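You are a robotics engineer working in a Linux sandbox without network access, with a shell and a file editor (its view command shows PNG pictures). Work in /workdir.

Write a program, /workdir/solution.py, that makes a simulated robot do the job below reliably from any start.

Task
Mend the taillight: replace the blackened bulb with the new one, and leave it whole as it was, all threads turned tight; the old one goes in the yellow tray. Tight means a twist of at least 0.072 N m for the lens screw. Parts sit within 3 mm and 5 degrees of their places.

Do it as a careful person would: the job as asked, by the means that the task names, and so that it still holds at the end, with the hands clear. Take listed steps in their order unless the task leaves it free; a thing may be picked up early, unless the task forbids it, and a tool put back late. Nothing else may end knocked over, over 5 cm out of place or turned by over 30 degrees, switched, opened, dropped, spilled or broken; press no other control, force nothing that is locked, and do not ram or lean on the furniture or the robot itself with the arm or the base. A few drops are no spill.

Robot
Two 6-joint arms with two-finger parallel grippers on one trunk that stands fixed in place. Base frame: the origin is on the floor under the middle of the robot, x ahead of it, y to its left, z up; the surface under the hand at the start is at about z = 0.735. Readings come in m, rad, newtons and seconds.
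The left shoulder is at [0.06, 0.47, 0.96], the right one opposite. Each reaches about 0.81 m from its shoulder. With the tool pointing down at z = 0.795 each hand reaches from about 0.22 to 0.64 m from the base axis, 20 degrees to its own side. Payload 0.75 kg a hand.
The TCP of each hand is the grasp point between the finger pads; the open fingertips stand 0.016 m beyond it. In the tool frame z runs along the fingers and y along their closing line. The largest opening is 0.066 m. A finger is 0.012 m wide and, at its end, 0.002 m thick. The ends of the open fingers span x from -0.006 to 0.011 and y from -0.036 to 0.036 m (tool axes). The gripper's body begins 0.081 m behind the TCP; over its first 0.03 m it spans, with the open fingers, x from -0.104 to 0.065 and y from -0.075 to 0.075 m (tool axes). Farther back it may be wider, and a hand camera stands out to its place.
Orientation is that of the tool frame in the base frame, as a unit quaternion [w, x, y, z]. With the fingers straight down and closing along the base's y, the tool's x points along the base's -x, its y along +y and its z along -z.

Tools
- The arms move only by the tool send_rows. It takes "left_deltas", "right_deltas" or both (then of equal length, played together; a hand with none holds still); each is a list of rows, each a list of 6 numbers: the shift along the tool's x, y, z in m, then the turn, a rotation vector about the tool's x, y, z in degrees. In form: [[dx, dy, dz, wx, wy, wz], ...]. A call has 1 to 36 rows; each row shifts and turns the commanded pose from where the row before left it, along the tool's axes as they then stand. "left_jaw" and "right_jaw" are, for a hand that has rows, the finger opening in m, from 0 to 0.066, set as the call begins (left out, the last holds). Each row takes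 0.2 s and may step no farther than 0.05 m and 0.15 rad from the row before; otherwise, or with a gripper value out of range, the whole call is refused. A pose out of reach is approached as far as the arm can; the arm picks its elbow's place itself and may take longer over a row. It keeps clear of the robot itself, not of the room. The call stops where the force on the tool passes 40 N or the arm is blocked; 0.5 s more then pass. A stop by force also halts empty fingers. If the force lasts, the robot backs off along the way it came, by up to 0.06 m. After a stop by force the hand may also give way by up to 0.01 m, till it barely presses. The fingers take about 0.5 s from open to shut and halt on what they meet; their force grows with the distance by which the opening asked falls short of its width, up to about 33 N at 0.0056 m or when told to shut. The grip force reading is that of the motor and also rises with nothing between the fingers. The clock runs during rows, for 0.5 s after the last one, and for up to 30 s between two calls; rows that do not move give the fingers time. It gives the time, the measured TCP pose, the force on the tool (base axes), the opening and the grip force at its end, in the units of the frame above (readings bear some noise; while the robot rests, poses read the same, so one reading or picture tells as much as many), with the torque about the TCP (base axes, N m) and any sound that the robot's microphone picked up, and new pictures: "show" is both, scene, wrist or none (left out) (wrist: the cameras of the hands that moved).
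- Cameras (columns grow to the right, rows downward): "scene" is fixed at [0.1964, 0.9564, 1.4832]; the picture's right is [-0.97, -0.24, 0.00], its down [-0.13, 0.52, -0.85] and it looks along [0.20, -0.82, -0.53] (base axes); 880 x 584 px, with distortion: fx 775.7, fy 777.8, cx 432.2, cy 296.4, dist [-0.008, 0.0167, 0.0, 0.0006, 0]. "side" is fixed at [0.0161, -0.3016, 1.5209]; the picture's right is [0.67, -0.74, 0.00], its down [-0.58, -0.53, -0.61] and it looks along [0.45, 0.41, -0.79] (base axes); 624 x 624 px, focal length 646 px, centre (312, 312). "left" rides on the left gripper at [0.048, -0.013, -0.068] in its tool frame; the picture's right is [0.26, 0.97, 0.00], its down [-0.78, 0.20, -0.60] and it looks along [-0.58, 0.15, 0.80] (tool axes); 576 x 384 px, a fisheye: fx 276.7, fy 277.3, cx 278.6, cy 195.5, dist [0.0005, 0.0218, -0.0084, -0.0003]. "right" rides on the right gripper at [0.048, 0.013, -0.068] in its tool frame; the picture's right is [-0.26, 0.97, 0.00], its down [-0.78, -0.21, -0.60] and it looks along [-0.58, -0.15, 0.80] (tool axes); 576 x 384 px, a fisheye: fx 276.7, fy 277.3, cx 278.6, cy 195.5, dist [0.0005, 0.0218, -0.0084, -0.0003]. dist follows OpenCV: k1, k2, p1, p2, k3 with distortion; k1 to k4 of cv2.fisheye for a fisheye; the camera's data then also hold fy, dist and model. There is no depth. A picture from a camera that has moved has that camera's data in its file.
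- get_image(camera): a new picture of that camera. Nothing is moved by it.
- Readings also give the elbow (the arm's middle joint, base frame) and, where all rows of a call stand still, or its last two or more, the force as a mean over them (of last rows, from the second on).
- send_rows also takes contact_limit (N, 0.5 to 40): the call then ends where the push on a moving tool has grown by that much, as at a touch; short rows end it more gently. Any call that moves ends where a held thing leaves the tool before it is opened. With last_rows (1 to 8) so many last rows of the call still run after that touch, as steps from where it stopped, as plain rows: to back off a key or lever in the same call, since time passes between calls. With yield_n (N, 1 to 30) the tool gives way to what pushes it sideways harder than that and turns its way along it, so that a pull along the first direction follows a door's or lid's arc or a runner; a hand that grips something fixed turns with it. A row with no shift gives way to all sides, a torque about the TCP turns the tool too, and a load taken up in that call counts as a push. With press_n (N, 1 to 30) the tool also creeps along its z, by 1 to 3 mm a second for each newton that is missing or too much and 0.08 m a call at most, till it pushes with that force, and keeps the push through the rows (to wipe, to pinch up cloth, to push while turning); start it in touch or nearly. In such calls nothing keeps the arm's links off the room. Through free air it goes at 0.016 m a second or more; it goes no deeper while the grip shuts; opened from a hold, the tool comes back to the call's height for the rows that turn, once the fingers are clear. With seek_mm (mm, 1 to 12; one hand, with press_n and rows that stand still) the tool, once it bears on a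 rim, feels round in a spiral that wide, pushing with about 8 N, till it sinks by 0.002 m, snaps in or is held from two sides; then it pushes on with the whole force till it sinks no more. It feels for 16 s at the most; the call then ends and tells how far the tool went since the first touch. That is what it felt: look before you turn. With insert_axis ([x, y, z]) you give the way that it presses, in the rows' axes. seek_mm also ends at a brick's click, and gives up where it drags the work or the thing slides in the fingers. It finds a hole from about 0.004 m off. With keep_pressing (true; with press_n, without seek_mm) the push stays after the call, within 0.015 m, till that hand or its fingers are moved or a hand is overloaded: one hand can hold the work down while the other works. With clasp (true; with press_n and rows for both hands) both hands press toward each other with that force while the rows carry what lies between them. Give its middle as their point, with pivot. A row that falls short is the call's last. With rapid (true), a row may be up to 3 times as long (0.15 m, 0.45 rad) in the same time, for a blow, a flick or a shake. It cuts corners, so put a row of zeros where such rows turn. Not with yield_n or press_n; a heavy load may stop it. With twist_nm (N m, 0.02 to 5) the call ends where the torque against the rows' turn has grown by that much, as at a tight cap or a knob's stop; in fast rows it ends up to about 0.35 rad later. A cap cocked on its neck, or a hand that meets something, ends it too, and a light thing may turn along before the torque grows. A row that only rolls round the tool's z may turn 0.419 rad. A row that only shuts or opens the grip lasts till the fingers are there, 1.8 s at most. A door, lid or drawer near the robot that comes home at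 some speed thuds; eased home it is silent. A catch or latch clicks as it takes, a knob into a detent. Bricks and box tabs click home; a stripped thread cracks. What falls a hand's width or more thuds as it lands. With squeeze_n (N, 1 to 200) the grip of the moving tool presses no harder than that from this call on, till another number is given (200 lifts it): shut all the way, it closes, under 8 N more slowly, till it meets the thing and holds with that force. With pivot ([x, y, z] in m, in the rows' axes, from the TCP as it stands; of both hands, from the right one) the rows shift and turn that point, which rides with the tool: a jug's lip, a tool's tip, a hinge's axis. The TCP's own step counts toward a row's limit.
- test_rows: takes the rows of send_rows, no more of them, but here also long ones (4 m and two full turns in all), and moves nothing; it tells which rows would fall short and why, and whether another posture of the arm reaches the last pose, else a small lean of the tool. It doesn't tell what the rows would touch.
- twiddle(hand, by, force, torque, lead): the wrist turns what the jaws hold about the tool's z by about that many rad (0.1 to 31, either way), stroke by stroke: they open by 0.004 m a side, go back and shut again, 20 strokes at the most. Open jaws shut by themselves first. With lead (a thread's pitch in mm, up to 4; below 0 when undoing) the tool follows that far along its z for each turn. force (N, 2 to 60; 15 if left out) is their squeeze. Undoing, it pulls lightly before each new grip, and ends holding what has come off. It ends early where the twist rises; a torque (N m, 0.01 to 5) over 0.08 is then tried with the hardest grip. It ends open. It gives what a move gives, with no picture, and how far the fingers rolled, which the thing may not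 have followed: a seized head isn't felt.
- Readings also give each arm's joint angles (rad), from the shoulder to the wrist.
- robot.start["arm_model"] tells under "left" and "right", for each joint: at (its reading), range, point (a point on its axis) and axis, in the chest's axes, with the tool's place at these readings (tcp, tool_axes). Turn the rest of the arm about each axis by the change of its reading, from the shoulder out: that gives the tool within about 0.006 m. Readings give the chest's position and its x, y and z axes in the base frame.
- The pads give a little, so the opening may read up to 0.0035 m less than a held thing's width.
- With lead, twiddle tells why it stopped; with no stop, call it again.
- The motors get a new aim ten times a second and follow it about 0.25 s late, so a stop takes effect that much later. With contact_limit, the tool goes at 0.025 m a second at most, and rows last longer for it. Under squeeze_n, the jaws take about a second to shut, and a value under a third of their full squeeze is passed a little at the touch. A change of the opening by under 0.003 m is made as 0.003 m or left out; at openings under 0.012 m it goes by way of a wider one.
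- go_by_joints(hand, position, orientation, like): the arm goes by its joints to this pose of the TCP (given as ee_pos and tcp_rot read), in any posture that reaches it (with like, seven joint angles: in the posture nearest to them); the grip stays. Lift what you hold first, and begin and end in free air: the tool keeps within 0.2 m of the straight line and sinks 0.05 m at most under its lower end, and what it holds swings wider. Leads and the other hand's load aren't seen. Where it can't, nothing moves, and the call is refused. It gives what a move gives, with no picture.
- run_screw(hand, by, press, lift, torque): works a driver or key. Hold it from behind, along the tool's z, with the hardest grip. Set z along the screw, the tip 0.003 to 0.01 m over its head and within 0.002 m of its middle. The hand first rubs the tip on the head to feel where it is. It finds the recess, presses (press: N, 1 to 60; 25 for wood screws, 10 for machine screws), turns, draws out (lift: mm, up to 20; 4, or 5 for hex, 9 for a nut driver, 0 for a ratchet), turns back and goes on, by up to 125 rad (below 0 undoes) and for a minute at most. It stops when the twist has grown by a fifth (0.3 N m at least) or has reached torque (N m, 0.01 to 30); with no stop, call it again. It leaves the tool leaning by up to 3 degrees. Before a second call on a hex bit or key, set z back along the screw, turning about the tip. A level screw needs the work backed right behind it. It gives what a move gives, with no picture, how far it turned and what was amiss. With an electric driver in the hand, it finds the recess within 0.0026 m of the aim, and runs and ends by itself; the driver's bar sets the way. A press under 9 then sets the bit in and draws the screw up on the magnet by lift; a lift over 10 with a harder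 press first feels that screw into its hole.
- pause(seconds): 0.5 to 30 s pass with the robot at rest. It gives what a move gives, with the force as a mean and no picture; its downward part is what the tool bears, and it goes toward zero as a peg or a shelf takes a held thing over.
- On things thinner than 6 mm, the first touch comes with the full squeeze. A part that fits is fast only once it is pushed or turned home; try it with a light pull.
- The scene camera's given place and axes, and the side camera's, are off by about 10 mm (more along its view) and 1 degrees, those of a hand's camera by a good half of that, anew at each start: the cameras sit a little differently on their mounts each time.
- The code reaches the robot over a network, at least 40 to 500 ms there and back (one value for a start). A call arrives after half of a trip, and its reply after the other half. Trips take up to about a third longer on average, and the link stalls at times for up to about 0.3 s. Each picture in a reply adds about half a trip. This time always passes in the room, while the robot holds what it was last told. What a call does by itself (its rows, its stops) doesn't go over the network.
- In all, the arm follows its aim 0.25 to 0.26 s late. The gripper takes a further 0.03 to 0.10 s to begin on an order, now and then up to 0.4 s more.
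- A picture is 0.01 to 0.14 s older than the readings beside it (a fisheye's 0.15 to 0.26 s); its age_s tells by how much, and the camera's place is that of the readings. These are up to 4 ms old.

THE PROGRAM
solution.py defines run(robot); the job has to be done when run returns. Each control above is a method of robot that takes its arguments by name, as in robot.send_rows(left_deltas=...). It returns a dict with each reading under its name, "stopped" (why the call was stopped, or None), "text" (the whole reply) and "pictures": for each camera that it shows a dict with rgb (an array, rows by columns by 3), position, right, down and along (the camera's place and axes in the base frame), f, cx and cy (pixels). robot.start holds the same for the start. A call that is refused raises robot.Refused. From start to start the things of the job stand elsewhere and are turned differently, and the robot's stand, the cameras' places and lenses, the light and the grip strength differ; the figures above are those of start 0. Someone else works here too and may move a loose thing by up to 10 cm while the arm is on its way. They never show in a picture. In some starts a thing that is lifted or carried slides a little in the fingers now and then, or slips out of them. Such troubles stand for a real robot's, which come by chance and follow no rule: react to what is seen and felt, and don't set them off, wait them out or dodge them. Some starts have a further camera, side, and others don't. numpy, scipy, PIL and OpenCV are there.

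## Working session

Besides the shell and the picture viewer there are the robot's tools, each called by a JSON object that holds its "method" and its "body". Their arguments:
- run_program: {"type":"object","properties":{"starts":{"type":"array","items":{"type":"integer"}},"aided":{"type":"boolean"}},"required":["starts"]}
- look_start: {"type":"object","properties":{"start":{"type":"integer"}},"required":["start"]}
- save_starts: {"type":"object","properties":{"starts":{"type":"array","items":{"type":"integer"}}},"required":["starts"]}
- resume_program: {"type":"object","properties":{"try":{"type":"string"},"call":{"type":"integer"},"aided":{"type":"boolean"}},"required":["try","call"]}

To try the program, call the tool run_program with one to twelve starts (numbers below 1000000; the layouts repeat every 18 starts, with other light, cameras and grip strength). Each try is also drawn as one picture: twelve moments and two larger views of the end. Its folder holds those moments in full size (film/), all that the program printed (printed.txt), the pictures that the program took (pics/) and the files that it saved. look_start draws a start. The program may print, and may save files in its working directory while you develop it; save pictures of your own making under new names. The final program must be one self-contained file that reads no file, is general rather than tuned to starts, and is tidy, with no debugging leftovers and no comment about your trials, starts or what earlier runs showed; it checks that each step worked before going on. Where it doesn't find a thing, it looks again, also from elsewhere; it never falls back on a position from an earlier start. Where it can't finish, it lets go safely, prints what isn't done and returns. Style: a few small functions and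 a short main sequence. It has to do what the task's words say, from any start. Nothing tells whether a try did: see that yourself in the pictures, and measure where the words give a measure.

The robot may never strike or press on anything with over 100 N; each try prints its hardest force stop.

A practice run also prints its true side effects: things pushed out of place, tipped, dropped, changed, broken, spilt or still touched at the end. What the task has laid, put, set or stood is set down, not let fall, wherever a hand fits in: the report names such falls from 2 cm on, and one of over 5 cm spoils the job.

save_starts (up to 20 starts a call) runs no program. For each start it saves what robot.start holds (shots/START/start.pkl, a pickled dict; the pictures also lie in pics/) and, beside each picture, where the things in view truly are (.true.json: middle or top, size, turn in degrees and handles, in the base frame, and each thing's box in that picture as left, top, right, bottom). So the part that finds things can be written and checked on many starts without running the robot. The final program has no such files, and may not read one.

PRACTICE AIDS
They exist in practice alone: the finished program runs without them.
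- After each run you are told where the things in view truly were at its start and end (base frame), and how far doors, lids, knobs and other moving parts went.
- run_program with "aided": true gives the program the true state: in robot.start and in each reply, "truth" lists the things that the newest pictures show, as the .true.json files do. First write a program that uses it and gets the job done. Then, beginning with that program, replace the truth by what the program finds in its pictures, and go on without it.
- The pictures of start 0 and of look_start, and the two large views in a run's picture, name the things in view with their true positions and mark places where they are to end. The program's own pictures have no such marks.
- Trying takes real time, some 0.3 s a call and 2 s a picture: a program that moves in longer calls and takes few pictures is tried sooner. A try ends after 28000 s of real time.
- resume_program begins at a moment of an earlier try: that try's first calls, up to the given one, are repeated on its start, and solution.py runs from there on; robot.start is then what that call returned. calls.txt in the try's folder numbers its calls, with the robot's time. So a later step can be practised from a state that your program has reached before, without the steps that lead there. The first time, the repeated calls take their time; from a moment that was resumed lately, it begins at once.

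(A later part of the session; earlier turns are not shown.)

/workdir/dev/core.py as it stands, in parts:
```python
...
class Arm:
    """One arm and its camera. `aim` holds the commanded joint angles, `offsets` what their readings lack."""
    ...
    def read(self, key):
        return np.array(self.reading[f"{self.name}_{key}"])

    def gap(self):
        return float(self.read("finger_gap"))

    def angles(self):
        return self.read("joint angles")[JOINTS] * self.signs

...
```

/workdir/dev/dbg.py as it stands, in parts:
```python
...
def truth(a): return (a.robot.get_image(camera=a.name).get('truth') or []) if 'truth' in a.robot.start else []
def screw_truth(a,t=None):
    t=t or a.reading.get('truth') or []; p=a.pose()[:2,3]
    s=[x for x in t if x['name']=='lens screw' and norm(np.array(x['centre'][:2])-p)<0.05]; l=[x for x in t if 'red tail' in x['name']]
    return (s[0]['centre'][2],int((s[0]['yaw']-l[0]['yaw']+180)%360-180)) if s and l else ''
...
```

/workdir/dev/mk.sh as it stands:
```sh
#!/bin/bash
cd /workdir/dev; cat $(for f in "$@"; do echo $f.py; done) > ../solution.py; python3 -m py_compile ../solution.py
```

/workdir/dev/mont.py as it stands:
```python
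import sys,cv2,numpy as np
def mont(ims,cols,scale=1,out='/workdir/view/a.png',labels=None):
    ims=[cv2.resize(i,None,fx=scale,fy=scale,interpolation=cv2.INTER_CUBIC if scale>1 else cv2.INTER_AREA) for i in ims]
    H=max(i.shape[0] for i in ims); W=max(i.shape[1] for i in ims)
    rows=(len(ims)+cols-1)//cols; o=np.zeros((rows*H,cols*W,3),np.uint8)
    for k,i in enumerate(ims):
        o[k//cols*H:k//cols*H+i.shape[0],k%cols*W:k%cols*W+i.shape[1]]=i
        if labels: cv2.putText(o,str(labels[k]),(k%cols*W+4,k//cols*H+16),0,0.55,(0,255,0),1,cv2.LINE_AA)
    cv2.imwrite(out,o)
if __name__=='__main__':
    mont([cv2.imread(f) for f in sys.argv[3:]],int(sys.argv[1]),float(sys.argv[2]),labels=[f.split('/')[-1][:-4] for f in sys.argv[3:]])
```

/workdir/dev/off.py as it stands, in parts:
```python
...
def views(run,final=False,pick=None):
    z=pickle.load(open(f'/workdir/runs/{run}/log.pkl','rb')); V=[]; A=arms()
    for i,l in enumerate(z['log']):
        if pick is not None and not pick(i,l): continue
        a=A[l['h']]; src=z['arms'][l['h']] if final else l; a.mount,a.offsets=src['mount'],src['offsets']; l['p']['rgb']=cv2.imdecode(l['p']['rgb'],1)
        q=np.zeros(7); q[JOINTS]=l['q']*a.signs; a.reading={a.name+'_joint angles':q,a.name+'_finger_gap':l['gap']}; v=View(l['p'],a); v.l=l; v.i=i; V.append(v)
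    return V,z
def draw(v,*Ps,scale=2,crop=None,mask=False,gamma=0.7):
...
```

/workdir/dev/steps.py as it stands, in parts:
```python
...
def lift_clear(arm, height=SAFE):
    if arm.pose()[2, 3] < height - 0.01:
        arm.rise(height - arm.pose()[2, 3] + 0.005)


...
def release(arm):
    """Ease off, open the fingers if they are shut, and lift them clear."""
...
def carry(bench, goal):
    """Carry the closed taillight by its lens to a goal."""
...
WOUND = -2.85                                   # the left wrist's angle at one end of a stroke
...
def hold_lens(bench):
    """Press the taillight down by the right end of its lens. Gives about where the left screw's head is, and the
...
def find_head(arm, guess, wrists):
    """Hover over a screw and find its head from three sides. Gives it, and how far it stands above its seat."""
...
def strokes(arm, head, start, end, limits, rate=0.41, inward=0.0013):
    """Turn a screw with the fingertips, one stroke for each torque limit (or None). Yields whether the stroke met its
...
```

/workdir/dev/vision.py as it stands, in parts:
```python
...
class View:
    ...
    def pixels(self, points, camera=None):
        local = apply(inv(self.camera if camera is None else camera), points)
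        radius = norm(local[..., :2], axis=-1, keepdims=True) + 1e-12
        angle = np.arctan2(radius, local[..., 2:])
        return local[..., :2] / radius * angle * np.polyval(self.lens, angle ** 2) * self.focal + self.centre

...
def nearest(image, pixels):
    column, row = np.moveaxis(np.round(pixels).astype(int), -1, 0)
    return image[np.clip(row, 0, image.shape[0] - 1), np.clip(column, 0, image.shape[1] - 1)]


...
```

```bash
cd /workdir/runs; for d in 051_start100 051_start108 051_start109 053_start113 054_start105; do echo "## $d"; sed -n '/put_on_lens\|put on/,$p' $d/printed.txt | grep -E 'head|S[0-9]|^\.' | cut -c1-300; done; cat ../dev/t11.py
```

```text
## 051_start100
head [-0.8202  0.3349  4.477 ] 0.1584 [0.7114 0.6315 0.4292] (0.792, 34)
tShead [0.629  0.7795 4.5854] 0.7615 [0.6858 0.6369 0.4494] (0.791, -157)
tttttttttttttttShead [-1.2822  3.5911  0.0176] 0.0638 [0.6776 0.6388 0.4201] (0.787, 22)
.19 S17 .15 S11 .10 == carry 1265.6
head [-1.0522 -0.4133  4.2313] 0.1261 [0.6984 0.6539 0.4362] (0.792, 39)
ttShead [-0.1804  1.2845  4.3117] 0.2126 [0.6934 0.6413 0.4345] (0.791, -36)
ttShead [-1.0506  1.0792  3.3882] 0.3715 [0.7091 0.6613 0.3923] (0.79, -88)
tttttttttShead [-0.6717  2.3947  0.0313] 0.2107 [0.7086 0.6564 0.4012] (0.787, 18)
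.13 S12 .1 t-2 .-3 head [-0.854   0.617  -0.0036] 0.6024 [0.7169 0.6965 0.3916] (0.787, -3)
.-4 S-5 .-6 t-8 .-9 == carry 1638.8
## 051_start108
head [-0.5496  1.095   3.0243] 0.2666 [0.6218 0.6419 0.4771] (0.792, 29)
ttttShead [-0.8588 -0.2853  1.9183] 0.351 [0.6603 0.6477 0.4757] (0.79, 88)
ttttttttttShead [-1.1803  1.4581 -0.8529] 0.6004 [0.6355 0.656  0.4973] (0.787, 7)
.4 S3 .4 !3 head [ 0.948   0.9737 -1.3958] 0.3898 [0.6233 0.6317 0.4909] (0.787, 3)
.1 S0 .-3 S-3 .-5 == carry 1292.1
head [0.4982 0.6587 3.8246] 0.1766 [0.6459 0.6452 0.5072] (0.792, 62)
tShead [-1.3309  1.0805  3.0129] 0.0907 [0.6507 0.6122 0.4908] (0.791, -137)
tttShead [-1.1294  0.9718  2.1109] 0.465 [0.644  0.6146 0.4681] (0.79, 41)
tttttttttShead [-0.736   1.1457 -1.367 ] 0.4536 [0.6466 0.6675 0.4599] (0.787, 57)
.38 S36 .30 S28 .28 == carry 1633.0
## 051_start109
head [0.5186 0.4685 3.3257] 0.2558 [0.6676 0.7364 0.3101] (0.792, -149)
Shead [-0.8553  1.7699  3.6955] 0.1649 [0.6586 0.7339 0.3213] (0.792, 124)
Shead [-4.2078  2.5374  2.6768] 0.0782 [0.6714 0.7817 0.2858] (0.791, -12)
Shead [-3.7345  2.9378  2.314 ] 0.5377 [0.655  0.7653 0.2913] (0.791, -131)
Shead [-4.2066  2.0055  2.2375] 0.0303 [0.671  0.7759 0.2971] (0.791, 96)
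Shead [-3.0212  2.2186  1.7917] 0.3356 [0.69   0.7718 0.3037] (0.79, -19)
Shead [-3.6894  2.6742  1.6663] 0.2149 [0.7137 0.7916 0.2676] (0.79, -149)
tttShead [-0.8143  2.2378  0.6382] 0.1981 [0.6565 0.7567 0.3088] (0.789, -2)
.-60 t-120 .-178 t125 .67 head [-0.6796 -0.0076  1.3391] 0.1727 [0.6768 0.7779 0.3163] (0.788, 68)
ttttShead [ 0.1692  1.8218 -1.3604] 0.2657 [0.6673 0.7366 0.321 ] (0.787, -135)
.-155 S-156 .-166 S-169 .-173 == carry 1276.2
head [ 1.4453 -0.5174  2.7011] 0.1714 [0.6708 0.7083 0.327 ] (0.792, -36)
Shead [-3.835   2.8228  3.4599] 0.0445 [0.689  0.7482 0.28  ] (0.791, -165)
Shead [-0.1362  0.4014  3.5449] 0.1345 [0.6675 0.7453 0.3051] (0.791, 147)
Shead [-2.3156  1.4404  2.9269] 0.2012 [0.6726 0.778  0.2984] (0.791, 50)
Shead [-2.2002  1.69    3.314 ] 0.2949 [0.6532 0.7847 0.3033] (0.791, -32)
Shead [-1.8702  1.2041  2.7589] 0.1361 [0.6536 0.7444 0.295 ] (0.791, -93)
Shead [-2.8306  1.3023  2.2346] 0.1581 [0.6959 0.78   0.2842] (0.791, 156)
Shead [-1.0235  1.2678  1.9117] 0.3029 [0.6597 0.744  0.3075] (0.79, 85)
tttttttttttt!head [ 5.4345 -0.5877 -2.4761] 0.326 [0.5842 0.7031 0.4096] (0.787, -74)
.-75 S-77 !-76 head [ 0.0138  0.8685 -1.4963] 0.149 [0.6809 0.7499 0.3243] (0.787, -76)
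.-77 S-77 .-78 S-80 .-81 == carry 1733.2
## 053_start113
head [-1.1425  0.9055  5.1052] 0.5217 [0.6269 0.696  0.3406] (0.792, -180)
.............tS31:head [-0.1815  1.8703 -0.0278] 0.1966 [0.6411 0.6949 0.3633] (0.787, -179)
.174 S5:176 .173 S10:170 .167 S20:166 == carry 1203.9
head [-1.9289  0.0392  5.2262] 0.2469 [0.6427 0.6931 0.3462] (0.792, -30)
.............ttS9:head [-0.452   1.3394 -0.1041] 0.1908 [0.6191 0.6971 0.3827] (0.787, -55)
.-56 S4:-57 .-66 S23:-67 .-68 S25:-69 == carry 1476.7
## 054_start105
head [ 0.2707 -0.8117  4.0016] 0.158 [0.6818 0.6333 0.4887] (0.792, -34)
...........ttttS73:head [-1.0959  0.4598 -0.1792] 0.2008 [0.6875 0.6762 0.5001] (0.787, -61)
.-72 S12:-73 .-88 S14:-88 .-90 S47:-94 == carry 1175.3
head [-1.8355 -0.8917  3.5123] 0.1424 [0.6871 0.6591 0.4872] (0.792, -46)
.........ttttttS77:head [-0.6484  1.0607 -0.9284] 0.1754 [0.7341 0.6889 0.4815] (0.787, -71)
.-73 S17:-74 .-75 t-77 .-78 S31:-79 .-84 S14:-85 == carry 1455.6
def tr(a):
    t=a.reading.get('truth') or []; s=[x for x in t if x['name']=='lens screw' and x['centre'][1]>0.05]; l=[x for x in t if 'red tail' in x['name']]
    return (s[0]['centre'],s[0]['yaw'],s[0]['tilt']) if s else None, l[0]['yaw'] if l else None
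def strokes(arm,head,start,end,n,ecc,look=True):
    target = upright(arm, np.r_[head[:2], TOP + TIP], start) @ frame(-ecc * X)
    arm.roll_to(start, jaw=0.018)
    arm.reach(frame(0.004 * Z) @ target, 0.001, 0.002, 6)
    roll = np.outer(np.linspace(0, end - start, int(abs(end - start) / 0.41) + 2), np.eye(6)[5])
    lifted, pressed, eased = (arm.loaded(force, arm.joints(target) + arm.sag) for force in (-3.5, 8, 2))
    arm.send([pressed] * 2)
    for k in range(n):
        arm.send([pressed]*4,0,squeeze_n=200); a=(apply(inv(arm.pose()),head)*1e3).round(1); g0=arm.gap()
        if look and k<2: arm.look()
        stop=''
        try: arm.send([*(eased + roll)])
        except Trouble as e: stop=str(e)[22:60]
        b=(apply(inv(arm.pose()),head)*1e3).round(1); lag=arm.aim[5]-arm.angles()[5]; g=arm.gap(); mz=arm.read('moment')[2]
        if look or stop: arm.look()
        print(k,a,b,g0,g,'lag %.0f Mz %.2f'%(lag*1e3,mz),tr(arm),stop)
        if stop: arm.grip(0.018); arm.go(np.r_[lifted[:5],arm.aim[5]]); arm.roll_to(lifted[5]); arm.send([pressed]*2)
        else: arm.send([lifted + roll[-1]] * 3 + [*(lifted + roll[::-1])] + [pressed] * 2, 0.018)
    release(arm)
def run(robot):
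    bench=begin(robot,'047_start7'); L,R=bench.arms; lens=across(bench.light)
    try:
        L.sag=np.array([0, -0.019, -0.006, 0, 0, 0])
        for ecc in (0.0015,0.0,0.003):
            head,stroke=find_head(L,lens); print('ecc',ecc); strokes(L,head,*stroke[::-1],3,ecc)
        head,stroke=find_head(L,lens); strokes(L,head,*stroke,13,0.001)
        head,stroke=find_head(L,lens); strokes(L,head,*stroke,9,0.001)
        find_head(L,lens)
    except Trouble as e: print('TROUBLE',e)
    finally: save()
```

```bash
cd /workdir/dev; cat > t16.py <<'E'

SQ=[200]; ANG=[0]; _send=Arm.send
def send(self,path,jaw=None,**o):
    if self.name=='left' and jaw==0 and 'squeeze_n' in o: o['squeeze_n']=SQ[0]; path=[path[0]]*(5 if SQ[0]<200 else 0)+list(path)
    return _send(self,path,jaw,**o)
Arm.send=send
def log_stroke(a,limit,rate,eased):
    t=screw_truth(a,truth(a))
    if t: ANG[0]+=(t[1]-ANG[0]+180)%360-180
    print('%s%d<%d,%d>'%('!' if not 0.005<a.gap()<0.01 else 'S' if a.reading['stopped'] else '',ANG[0],a.read('moment')[2]*1e3,(a.aim[5]-a.angles()[5])*1e4),end=' ')
def probe(bench):
    (left,right),(head,wrists)=bench.arms,hold_lens(bench); H=[head]
    def series(tag,sign,size,plan,ecc=0.002):
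        # plan: generator of squeezes, may look at ANG
        print('\n#',tag,end=' '); gen=None; n=0; last=None
        for sq in plan:
            if gen is None:
                H[0],_=find_head(left,H[0],wrists); gen=strokes(left,H[0],*((WOUND,WOUND+size) if sign>0 else (WOUND+size,WOUND)),[None]*12,0.15,ecc)
            if sq!=last: print('[%d]'%sq,end=''); last=sq
            SQ[0]=sq
            if next(gen,None) is None: gen=None; SQ[0]=200; release(left)
        SQ[0]=200; release(left)
    def breakaway():
        for sq in (5,8,11,14,18,23,28,200):
            a=ANG[0]; yield sq
            if ANG[0]-a>14: return
    def back_to(angle):
        for _ in range(8):
            if ANG[0]>=angle: return
            yield 200
    def run_in():
        for sq in (5,8,11,14,18,23,200):
            for _ in range(6):
                a=ANG[0]; yield sq
                if a-ANG[0]<25: break
    series('breakaway',-1,0.35,breakaway())
    series('back',-1,1.5,back_to(150))
    series('run in',1,1.0,run_in())
    series('force',1,1.0,[200]*10,0.003)
    series('force',1,2.0,[200]*6,0.0013)
    series('force',1,1.0,[200]*6,0.003)
    series('breakaway',-1,0.35,breakaway())
    series('back',-1,1.5,back_to(100))
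    series('run in',1,1.0,run_in())
    lift_clear(left); release(right)
_log=log
def log(*a):
    if a[0] in('head',): print('h',np.round(a[1],1),end=' ')
JOB=[('a',get_ready),('b',lambda b:carry(b,b.spot)),('c',probe)]
E
./mk.sh core vision steps dbg t16
```

```text
(no output)
```

{"method": "run_program", "body": {"starts": [120,116,119], "aided": true}}

```text
start 120: the program ran to its end; ended at 887 s after 539 calls; force stops 0; side effects: none; picture: runs/057_start120/film.png
truly, at the start (base frame, m): taillight body middle [0.318, -0.045, 0.767], turned -105.0 degrees; red tail lens middle [0.324, -0.047, 0.773], turned -105.0 degrees; new bulb middle [0.496, -0.201, 0.754], turned 125.0 degrees; lens screw middle [0.337, -0.002, 0.787], turned -105.0 degrees; lens screw middle [0.312, -0.091, 0.787], turned -105.0 degrees; yellow tray top [0.44, 0.087, 0.749], turned -89.0 degrees; orange cross screwdriver middle [0.294, -0.255, 0.76], turned -89.0 degrees; taillight parts board middle [0.382, -0.114, 0.746], turned -89.0 degrees; yellow tray middle [0.44, 0.087, 0.76], turned -89.0 degrees
truly, at the end (base frame, m): taillight body middle [0.317, 0.029, 0.767], turned -89.0 degrees; red tail lens middle [0.323, 0.029, 0.773], turned -89.0 degrees; new bulb middle [0.496, -0.201, 0.754], turned 125.0 degrees; lens screw middle [0.323, 0.075, 0.787], turned -108.0 degrees; lens screw middle [0.324, -0.016, 0.787], turned -89.0 degrees; yellow tray top [0.44, 0.086, 0.749], turned -89.0 degrees; orange cross screwdriver middle [0.294, -0.255, 0.76], turned -89.0 degrees; taillight parts board middle [0.383, -0.114, 0.746], turned -89.0 degrees; orange work shirt middle [0.589, 0.445, 0.781], its own corners (two of the hem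, then the upper outer ends) [[0.549, 0.485, 0.737], [0.483, 0.41, 0.737], [0.605, 0.385, 0.736], [0.513, 0.551, 0.736]], the middle of its top edge [0.59, 0.447, 0.737], 12% lying open; yellow patch lead middle [0.514, -0.565, 0.737]; yellow tray middle [0.44, 0.086, 0.76], turned -89.0 degrees

# breakaway h [-0.7  0.4 -0. ] [5]14<-60,-115> [8]!14<50,34> h [ 0.8 -0.1 -0.4] [11]32<-50,-41> 
# back h [-0.3  0.4 -1.3] [200]119<-50,-103> 205<-10,-53> 
# run in h [ 0.6 -0.8 -1.4] [5]!205<-30,-58> h [ 0.2 -0.4 -0.9] [8]153<30,81> 96<20,61> 40<80,101> 7<20,51> 6<-10,-8> [11]-5<40,61> [14]-5<40,-38> [18]-6<20,11> [23]-9<50,-8> [200]-20<100,101> 
# force h [-1.1  0.6 -1.7] [200]-21<140,137> -23<140,197> -24<110,67> -24<90,87> -26<140,107> -26<90,87> -27<60,107> -28<80,67> -29<90,57> -30<80,57> 
# force h [-2.3  0.6 -1.8] [200]-31<130,186> -32<60,86> -34<40,66> -35<50,86> -36<50,46> -38<100,26> 
# force h [-2.3  1.5 -1.5] [200]-38<140,137> -39<130,107> -39<150,107> -40<100,137> -41<120,107> -41<130,87> 
# breakaway h [-0.4 -0.7 -1.3] [5]-41<-30,-112> [8]!-41<-30,-12> h [ 0.5 -0.3 -1. ] [11]-41<-50,-145> [14]-40<-70,-185> [18]-40<-10,-115> [23]-39<-60,-115> [28]-39<-80,-185> [200]-37<-110,-135> 
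# back h [ 1.  -0.2 -1. ] [200]-35<-80,-138> -32<-60,-138> -30<-90,-208> 26<20,-108> 111<-40,-138> 
# run in h [-0.1 -0.1 -0.2] [5]61<30,31> 11<40,121> 10<30,31> [8]10<110,81> [11]9<90,51> [14]-2<80,81> [18]-4<70,31> [23]-6<90,31> [200]-18<120,51>

start 116: the program ran to its end; ended at 1030 s after 593 calls; force stops 0; side effects: none; picture: runs/057_start116/film.png
truly, at the start (base frame, m): taillight body middle [0.405, -0.033, 0.767], turned -70.0 degrees; red tail lens middle [0.411, -0.03, 0.773], turned -70.0 degrees; new bulb middle [0.449, -0.236, 0.754], turned 162.0 degrees; lens screw middle [0.395, 0.013, 0.787], turned -70.0 degrees; lens screw middle [0.427, -0.073, 0.787], turned -70.0 degrees; yellow tray top [0.43, 0.142, 0.749], turned -86.0 degrees; orange cross screwdriver middle [0.301, -0.207, 0.76], turned -86.0 degrees; yellow tray middle [0.43, 0.142, 0.76], turned -86.0 degrees; taillight parts board middle [0.382, -0.062, 0.746], turned -86.0 degrees; taillight leaflet middle [0.707, -0.113, 0.868], turned -85.0 degrees
truly, at the end (base frame, m): taillight body middle [0.303, 0.059, 0.767], turned -92.0 degrees; red tail lens middle [0.309, 0.059, 0.773], turned -92.0 degrees; new bulb middle [0.449, -0.237, 0.754], turned 162.0 degrees; lens screw middle [0.311, 0.105, 0.787], turned -117.0 degrees; lens screw middle [0.308, 0.013, 0.787], turned -91.0 degrees; yellow tray top [0.43, 0.141, 0.749], turned -86.0 degrees; orange cross screwdriver middle [0.301, -0.207, 0.76], turned -86.0 degrees; yellow tray middle [0.43, 0.141, 0.76], turned -86.0 degrees; orange work shirt middle [0.589, 0.445, 0.781], its own corners (two of the hem, then the upper outer ends) [[0.549, 0.485, 0.737], [0.483, 0.41, 0.737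], [0.605, 0.385, 0.736], [0.513, 0.551, 0.736]], the middle of its top edge [0.59, 0.447, 0.737], 12% lying open; yellow patch lead middle [0.514, -0.565, 0.737]; taillight parts board middle [0.382, -0.062, 0.746], turned -86.0 degrees

# breakaway h [ 0.1 -1.6  0.8] [5]2<-30,-102> [8]3<-10,-82> [11]5<-60,-142> [14]25<0,-12> 
# back h [ 0.5 -0.4  0.6] [200]111<-20,-96> 196<20,-76> 
# run in h [-0.  -0.3  0.7] [5]!197<-50,-102> h [1.5 0.1 1.3] [8]143<40,19> !143<-20,0> h [-0.1  0.   0.5] [11]90<-10,55> 33<-20,15> !33<10,-54> h [ 0.   0.7 -0.4] [14]0<90,90> -8<120,60> [18]-8<40,20> [23]-9<80,60> [200]-22<120,70> 
# force h [-0.7  0.1 -0.2] [200]-24<90,159> -25<60,89> -26<110,109> -28<60,79> -29<110,109> -30<110,39> -31<70,19> -31<80,89> -33<130,109> -33<130,59> 
# force h [-0.4  0.6  0.1] [200]-35<70,76> !-36<-10,0> h [-1.2  1.4 -0.1] -37<50,78> -39<50,78> -41<130,128> -42<110,128> 
# force h [-1.4  1.1 -0. ] [200]-44<130,159> -45<90,179> -46<130,129> -46<110,159> -47<110,129> -47<120,159> 
# breakaway h [-0.9  0.8 -0.4] [5]-47<-10,-72> [8]-47<-30,-142> [11]-47<20,-92> [14]-47<-70,-142> [18]-47<-50,-142> [23]-46<-110,-162> [28]-45<-70,-142> [200]-44<-100,-182> 
# back h [ 1.  -0.1 -0.2] [200]-41<-110,-164> -39<-120,-184> -35<-140,-214> -32<-110,-204> 30<-50,-94> 115<-80,-184> 
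# run in h [ 1.  -0.7 -0.3] [5]!115<-20,22> h [-0.1 -0.   0.7] [8]59<40,124> 11<10,94> 12<70,74> [11]-1<70,4> [14]-12<70,124> [18]-12<70,74> [23]-13<70,74> [200]-24<90,74>

start 119: the program ran to its end; ended at 968 s after 618 calls; force stops 0; side effects: none; picture: runs/057_start119/film.png
truly, at the start (base frame, m): taillight body middle [0.358, -0.022, 0.767], turned -68.0 degrees; red tail lens middle [0.364, -0.02, 0.773], turned -68.0 degrees; new bulb middle [0.265, -0.055, 0.754], turned -92.0 degrees; lens screw middle [0.347, 0.023, 0.787], turned -68.0 degrees; lens screw middle [0.381, -0.063, 0.787], turned -68.0 degrees; yellow tray top [0.39, 0.152, 0.749], turned -93.0 degrees; yellow tray middle [0.39, 0.152, 0.76], turned -93.0 degrees; orange cross screwdriver middle [0.224, -0.181, 0.76], turned -93.0 degrees; taillight parts board middle [0.321, -0.045, 0.746], turned -93.0 degrees
truly, at the end (base frame, m): taillight body middle [0.335, -0.016, 0.767], turned -78.0 degrees; red tail lens middle [0.341, -0.015, 0.773], turned -79.0 degrees; new bulb middle [0.266, -0.055, 0.754], turned -92.0 degrees; lens screw middle [0.332, 0.03, 0.787], turned -93.0 degrees; lens screw middle [0.35, -0.06, 0.787], turned -78.0 degrees; yellow tray top [0.39, 0.152, 0.749], turned -93.0 degrees; orange cross screwdriver middle [0.225, -0.181, 0.76], turned -93.0 degrees; yellow tray middle [0.39, 0.152, 0.76], turned -93.0 degrees; orange work shirt middle [0.539, 0.445, 0.781], its own corners (two of the hem, then the upper outer ends) [[0.499, 0.485, 0.737], [0.433, 0.41, 0.737], [0.555, 0.385, 0.736], [0.463, 0.551, 0.736]], the middle of its top edge [0.54, 0.447, 0.737], 12% lying open; yellow patch lead middle [0.464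, -0.565, 0.737]; taillight parts board middle [0.321, -0.045, 0.746], turned -93.0 degrees

# breakaway h [1.1 0.8 0.6] [5]11<-80,-116> [8]12<-30,-96> [11]31<-40,-96> 
# back h [-0.6 -0.3 -0.2] [200]116<-30,-133> 202<-70,-133> 
# run in h [ 1.1  0.1 -0.5] [5]!202<-40,-9> h [-0.3 -0.4  0.4] [8]!202<-70,-45> h [0.5 0.2 0.4] [11]146<50,72> 98<30,102> !97<-70,-47> h [-0.8  0.   0.8] [14]41<30,31> 10<50,31> 1<80,131> [18]-4<60,121> [23]-5<60,61> [200]-17<60,51> 
# force h [-1.  -0.5  0.4] [200]-21<110,139> -22<100,119> -23<70,109> -24<140,139> -25<80,69> -26<90,119> -27<60,69> -28<70,49> -28<100,49> -29<80,109> 
# force h [ 0.6 -0.3 -0.5] [200]-31<80,135> -112<90,135> -120<120,105> -130<60,105> !-132<-20,0> h [ 1.8 -1.8 -0.2] -139<40,81> 
# force h [-1.6  1.5 -1. ] [200]-141<50,106> -144<70,56> -147<40,126> -151<20,56> -155<110,106> -159<100,126> 
# breakaway h [-0.6  1.1 -1.1] [5]-157<-70,-109> [8]!-157<0,-59> h [ 0.9 -0.6 -0.6] [11]-155<-40,-84> [14]-153<-40,-44> [18]-151<-30,-64> [23]-149<-20,-84> [28]-146<-70,-94> [200]-128<-110,-164> 
# back h [ 0.5 -0.5  0.3] [200]-117<-50,-124> -80<-70,-154> 2<-110,-104> 87<-60,-124> 172<-20,-124> 
# run in h [1.7 0.7 0.3] [5]114<-20,8> 69<50,78> !69<-40,-61> h [-1.   0.3  0.5] [8]!69<-10,-52> h [ 0.3 -0.2  0.3] [11]14<110,107> -2<60,127> [14]-3<80,127> [18]-3<20,17> [23]-4<80,127> [200]-14<90,87>
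```

```bash
cd /workdir/dev; cp steps.py steps_v7.py; cp vision.py vision_v7.py; cp core.py core_v7.py; python3 - <<'E'
import sys; sys.path.insert(0,'/workdir/dev')
from plan import things as TH
for s in range(18):
    T=TH(s); d=T['orange cross screwdriver']; b=T['taillight parts board']
    print(s,{k:v for k,v in d.items() if k not in('name','box')}, b['centre'][:2],b['yaw'],b['size'])
E
cat > a2.py <<'E'
exec(open('off.py').read())
ims=[]
for run,c in(('055_start116',[0.301,-0.207,0.76]),('055_start119',[0.224,-0.181,0.76]),('055_start120',[0.294,-0.255,0.76])):
    V,z=views(run,final=True,pick=lambda i,l:l['h']=='right')
    c=np.array(c); W=[]
    for v in V:
        p=v.pixels(c+np.outer([-0.08,0,0.08],Y))
        if nearest(v.clear,p).all(): W.append((norm(v.camera[:3,3]-c),v))
    W.sort(key=lambda w:w[0])
    for d,v in W[:2]: print(run,v.i,d); ims.append(draw(v,c,scale=2.5,crop=(c,(640,560))))
mont(ims,3)
E
python3 a2.py
```

```text
0 {'centre': [0.29, -0.166, 0.76], 'size': [0.204, 0.034, 0.031], 'yaw': -90.0, 'tilt': 0, 'foot_top_z': [0.745, 0.776], 'handles': [[0.29, -0.11, 0.76]]} [0.381, -0.027] -90.0 [0.56, 0.28, 0.022]
1 {'centre': [0.272, -0.118, 0.76], 'size': [0.204, 0.034, 0.031], 'yaw': -90.0, 'tilt': 0, 'foot_top_z': [0.745, 0.776], 'handles': [[0.273, -0.061, 0.76]]} [0.364, 0.022] -90.0 [0.56, 0.28, 0.022]
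2 {'centre': [0.245, -0.12, 0.76], 'size': [0.204, 0.034, 0.031], 'yaw': -90.0, 'tilt': 0, 'foot_top_z': [0.745, 0.776], 'handles': [[0.245, -0.064, 0.76]]} [0.335, 0.02] -90.0 [0.56, 0.28, 0.022]
3 {'centre': [0.284, -0.284, 0.76], 'size': [0.204, 0.034, 0.031], 'yaw': -91.0, 'tilt': 0, 'foot_top_z': [0.745, 0.776], 'handles': [[0.285, -0.228, 0.76]]} [0.376, -0.146] -91.0 [0.56, 0.28, 0.022]
4 {'centre': [0.263, -0.21, 0.76], 'size': [0.204, 0.034, 0.031], 'yaw': -90.0, 'tilt': 0, 'foot_top_z': [0.745, 0.776], 'handles': [[0.263, -0.153, 0.76]]} [0.354, -0.07] -90.0 [0.56, 0.28, 0.022]
5 {'centre': [0.313, -0.253, 0.76], 'size': [0.204, 0.034, 0.031], 'yaw': -84.0, 'tilt': 0, 'foot_top_z': [0.745, 0.776], 'handles': [[0.307, -0.197, 0.76]]} [0.389, -0.105] -84.0 [0.56, 0.28, 0.022]
6 {'centre': [0.26, -0.208, 0.76], 'size': [0.204, 0.034, 0.031], 'yaw': -85.0, 'tilt': 0, 'foot_top_z': [0.745, 0.776], 'handles': [[0.254, -0.151, 0.76]]} [0.337, -0.06] -85.0 [0.56, 0.28, 0.022]
7 {'centre': [0.298, -0.214, 0.76], 'size': [0.204, 0.034, 0.031], 'yaw': -86.0, 'tilt': 0, 'foot_top_z': [0.745, 0.776], 'handles': [[0.295, -0.158, 0.76]]} [0.379, -0.069] -86.0 [0.56, 0.28, 0.022]
8 {'centre': [0.301, -0.207, 0.76], 'size': [0.204, 0.034, 0.031], 'yaw': -86.0, 'tilt': 0, 'foot_top_z': [0.745, 0.776], 'handles': [[0.298, -0.15, 0.76]]} [0.382, -0.062] -86.0 [0.56, 0.28, 0.022]
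9 {'centre': [0.237, -0.226, 0.76], 'size': [0.204, 0.034, 0.031], 'yaw': -90.0, 'tilt': 0, 'foot_top_z': [0.745, 0.776], 'handles': [[0.238, -0.169, 0.76]]} [0.329, -0.087] -90.0 [0.56, 0.28, 0.022]
10 {'centre': [0.238, -0.142, 0.76], 'size': [0.204, 0.034, 0.031], 'yaw': -88.0, 'tilt': 0, 'foot_top_z': [0.745, 0.776], 'handles': [[0.236, -0.085, 0.76]]} [0.324, 0.001] -88.0 [0.56, 0.28, 0.022]
11 {'centre': [0.224, -0.181, 0.76], 'size': [0.204, 0.034, 0.031], 'yaw': -93.0, 'tilt': 0, 'foot_top_z': [0.745, 0.776], 'handles': [[0.227, -0.125, 0.76]]} [0.321, -0.045] -93.0 [0.56, 0.28, 0.022]
12 {'centre': [0.294, -0.255, 0.76], 'size': [0.204, 0.034, 0.031], 'yaw': -89.0, 'tilt': 0, 'foot_top_z': [0.745, 0.776], 'handles': [[0.293, -0.198, 0.76]]} [0.382, -0.114] -89.0 [0.56, 0.28, 0.022]
13 {'centre': [0.36, -0.168, 0.76], 'size': [0.204, 0.034, 0.031], 'yaw': -84.0, 'tilt': 0, 'foot_top_z': [0.745, 0.776], 'handles': [[0.354, -0.112, 0.76]]} [0.435, -0.019] -84.0 [0.56, 0.28, 0.022]
14 {'centre': [0.298, -0.122, 0.76], 'size': [0.204, 0.034, 0.031], 'yaw': -89.0, 'tilt': 0, 'foot_top_z': [0.745, 0.776], 'handles': [[0.297, -0.066, 0.76]]} [0.385, 0.019] -89.0 [0.56, 0.28, 0.022]
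15 {'centre': [0.236, -0.13, 0.76], 'size': [0.204, 0.034, 0.031], 'yaw': -96.0, 'tilt': 0, 'foot_top_z': [0.745, 0.776], 'handles': [[0.241, -0.074, 0.76]]} [0.339, 0.0] -96.0 [0.56, 0.28, 0.022]
16 {'centre': [0.3, -0.237, 0.76], 'size': [0.204, 0.034, 0.031], 'yaw': -86.0, 'tilt': 0, 'foot_top_z': [0.745, 0.776], 'handles': [[0.295, -0.181, 0.76]]} [0.379, -0.091] -86.0 [0.56, 0.28, 0.022]
17 {'centre': [0.338, -0.265, 0.76], 'size': [0.204, 0.034, 0.031], 'yaw': -90.0, 'tilt': 0, 'foot_top_z': [0.745, 0.776], 'handles': [[0.339, -0.208, 0.76]]} [0.429, -0.125] -90.0 [0.56, 0.28, 0.022]
055_start116 15 0.2819418810463697
055_start116 16 0.28361715177899927
055_start119 14 0.27159018135340146
055_start119 15 0.273226038487966
055_start120 16 0.31192443473610953
055_start120 17 0.3127048519664958
```

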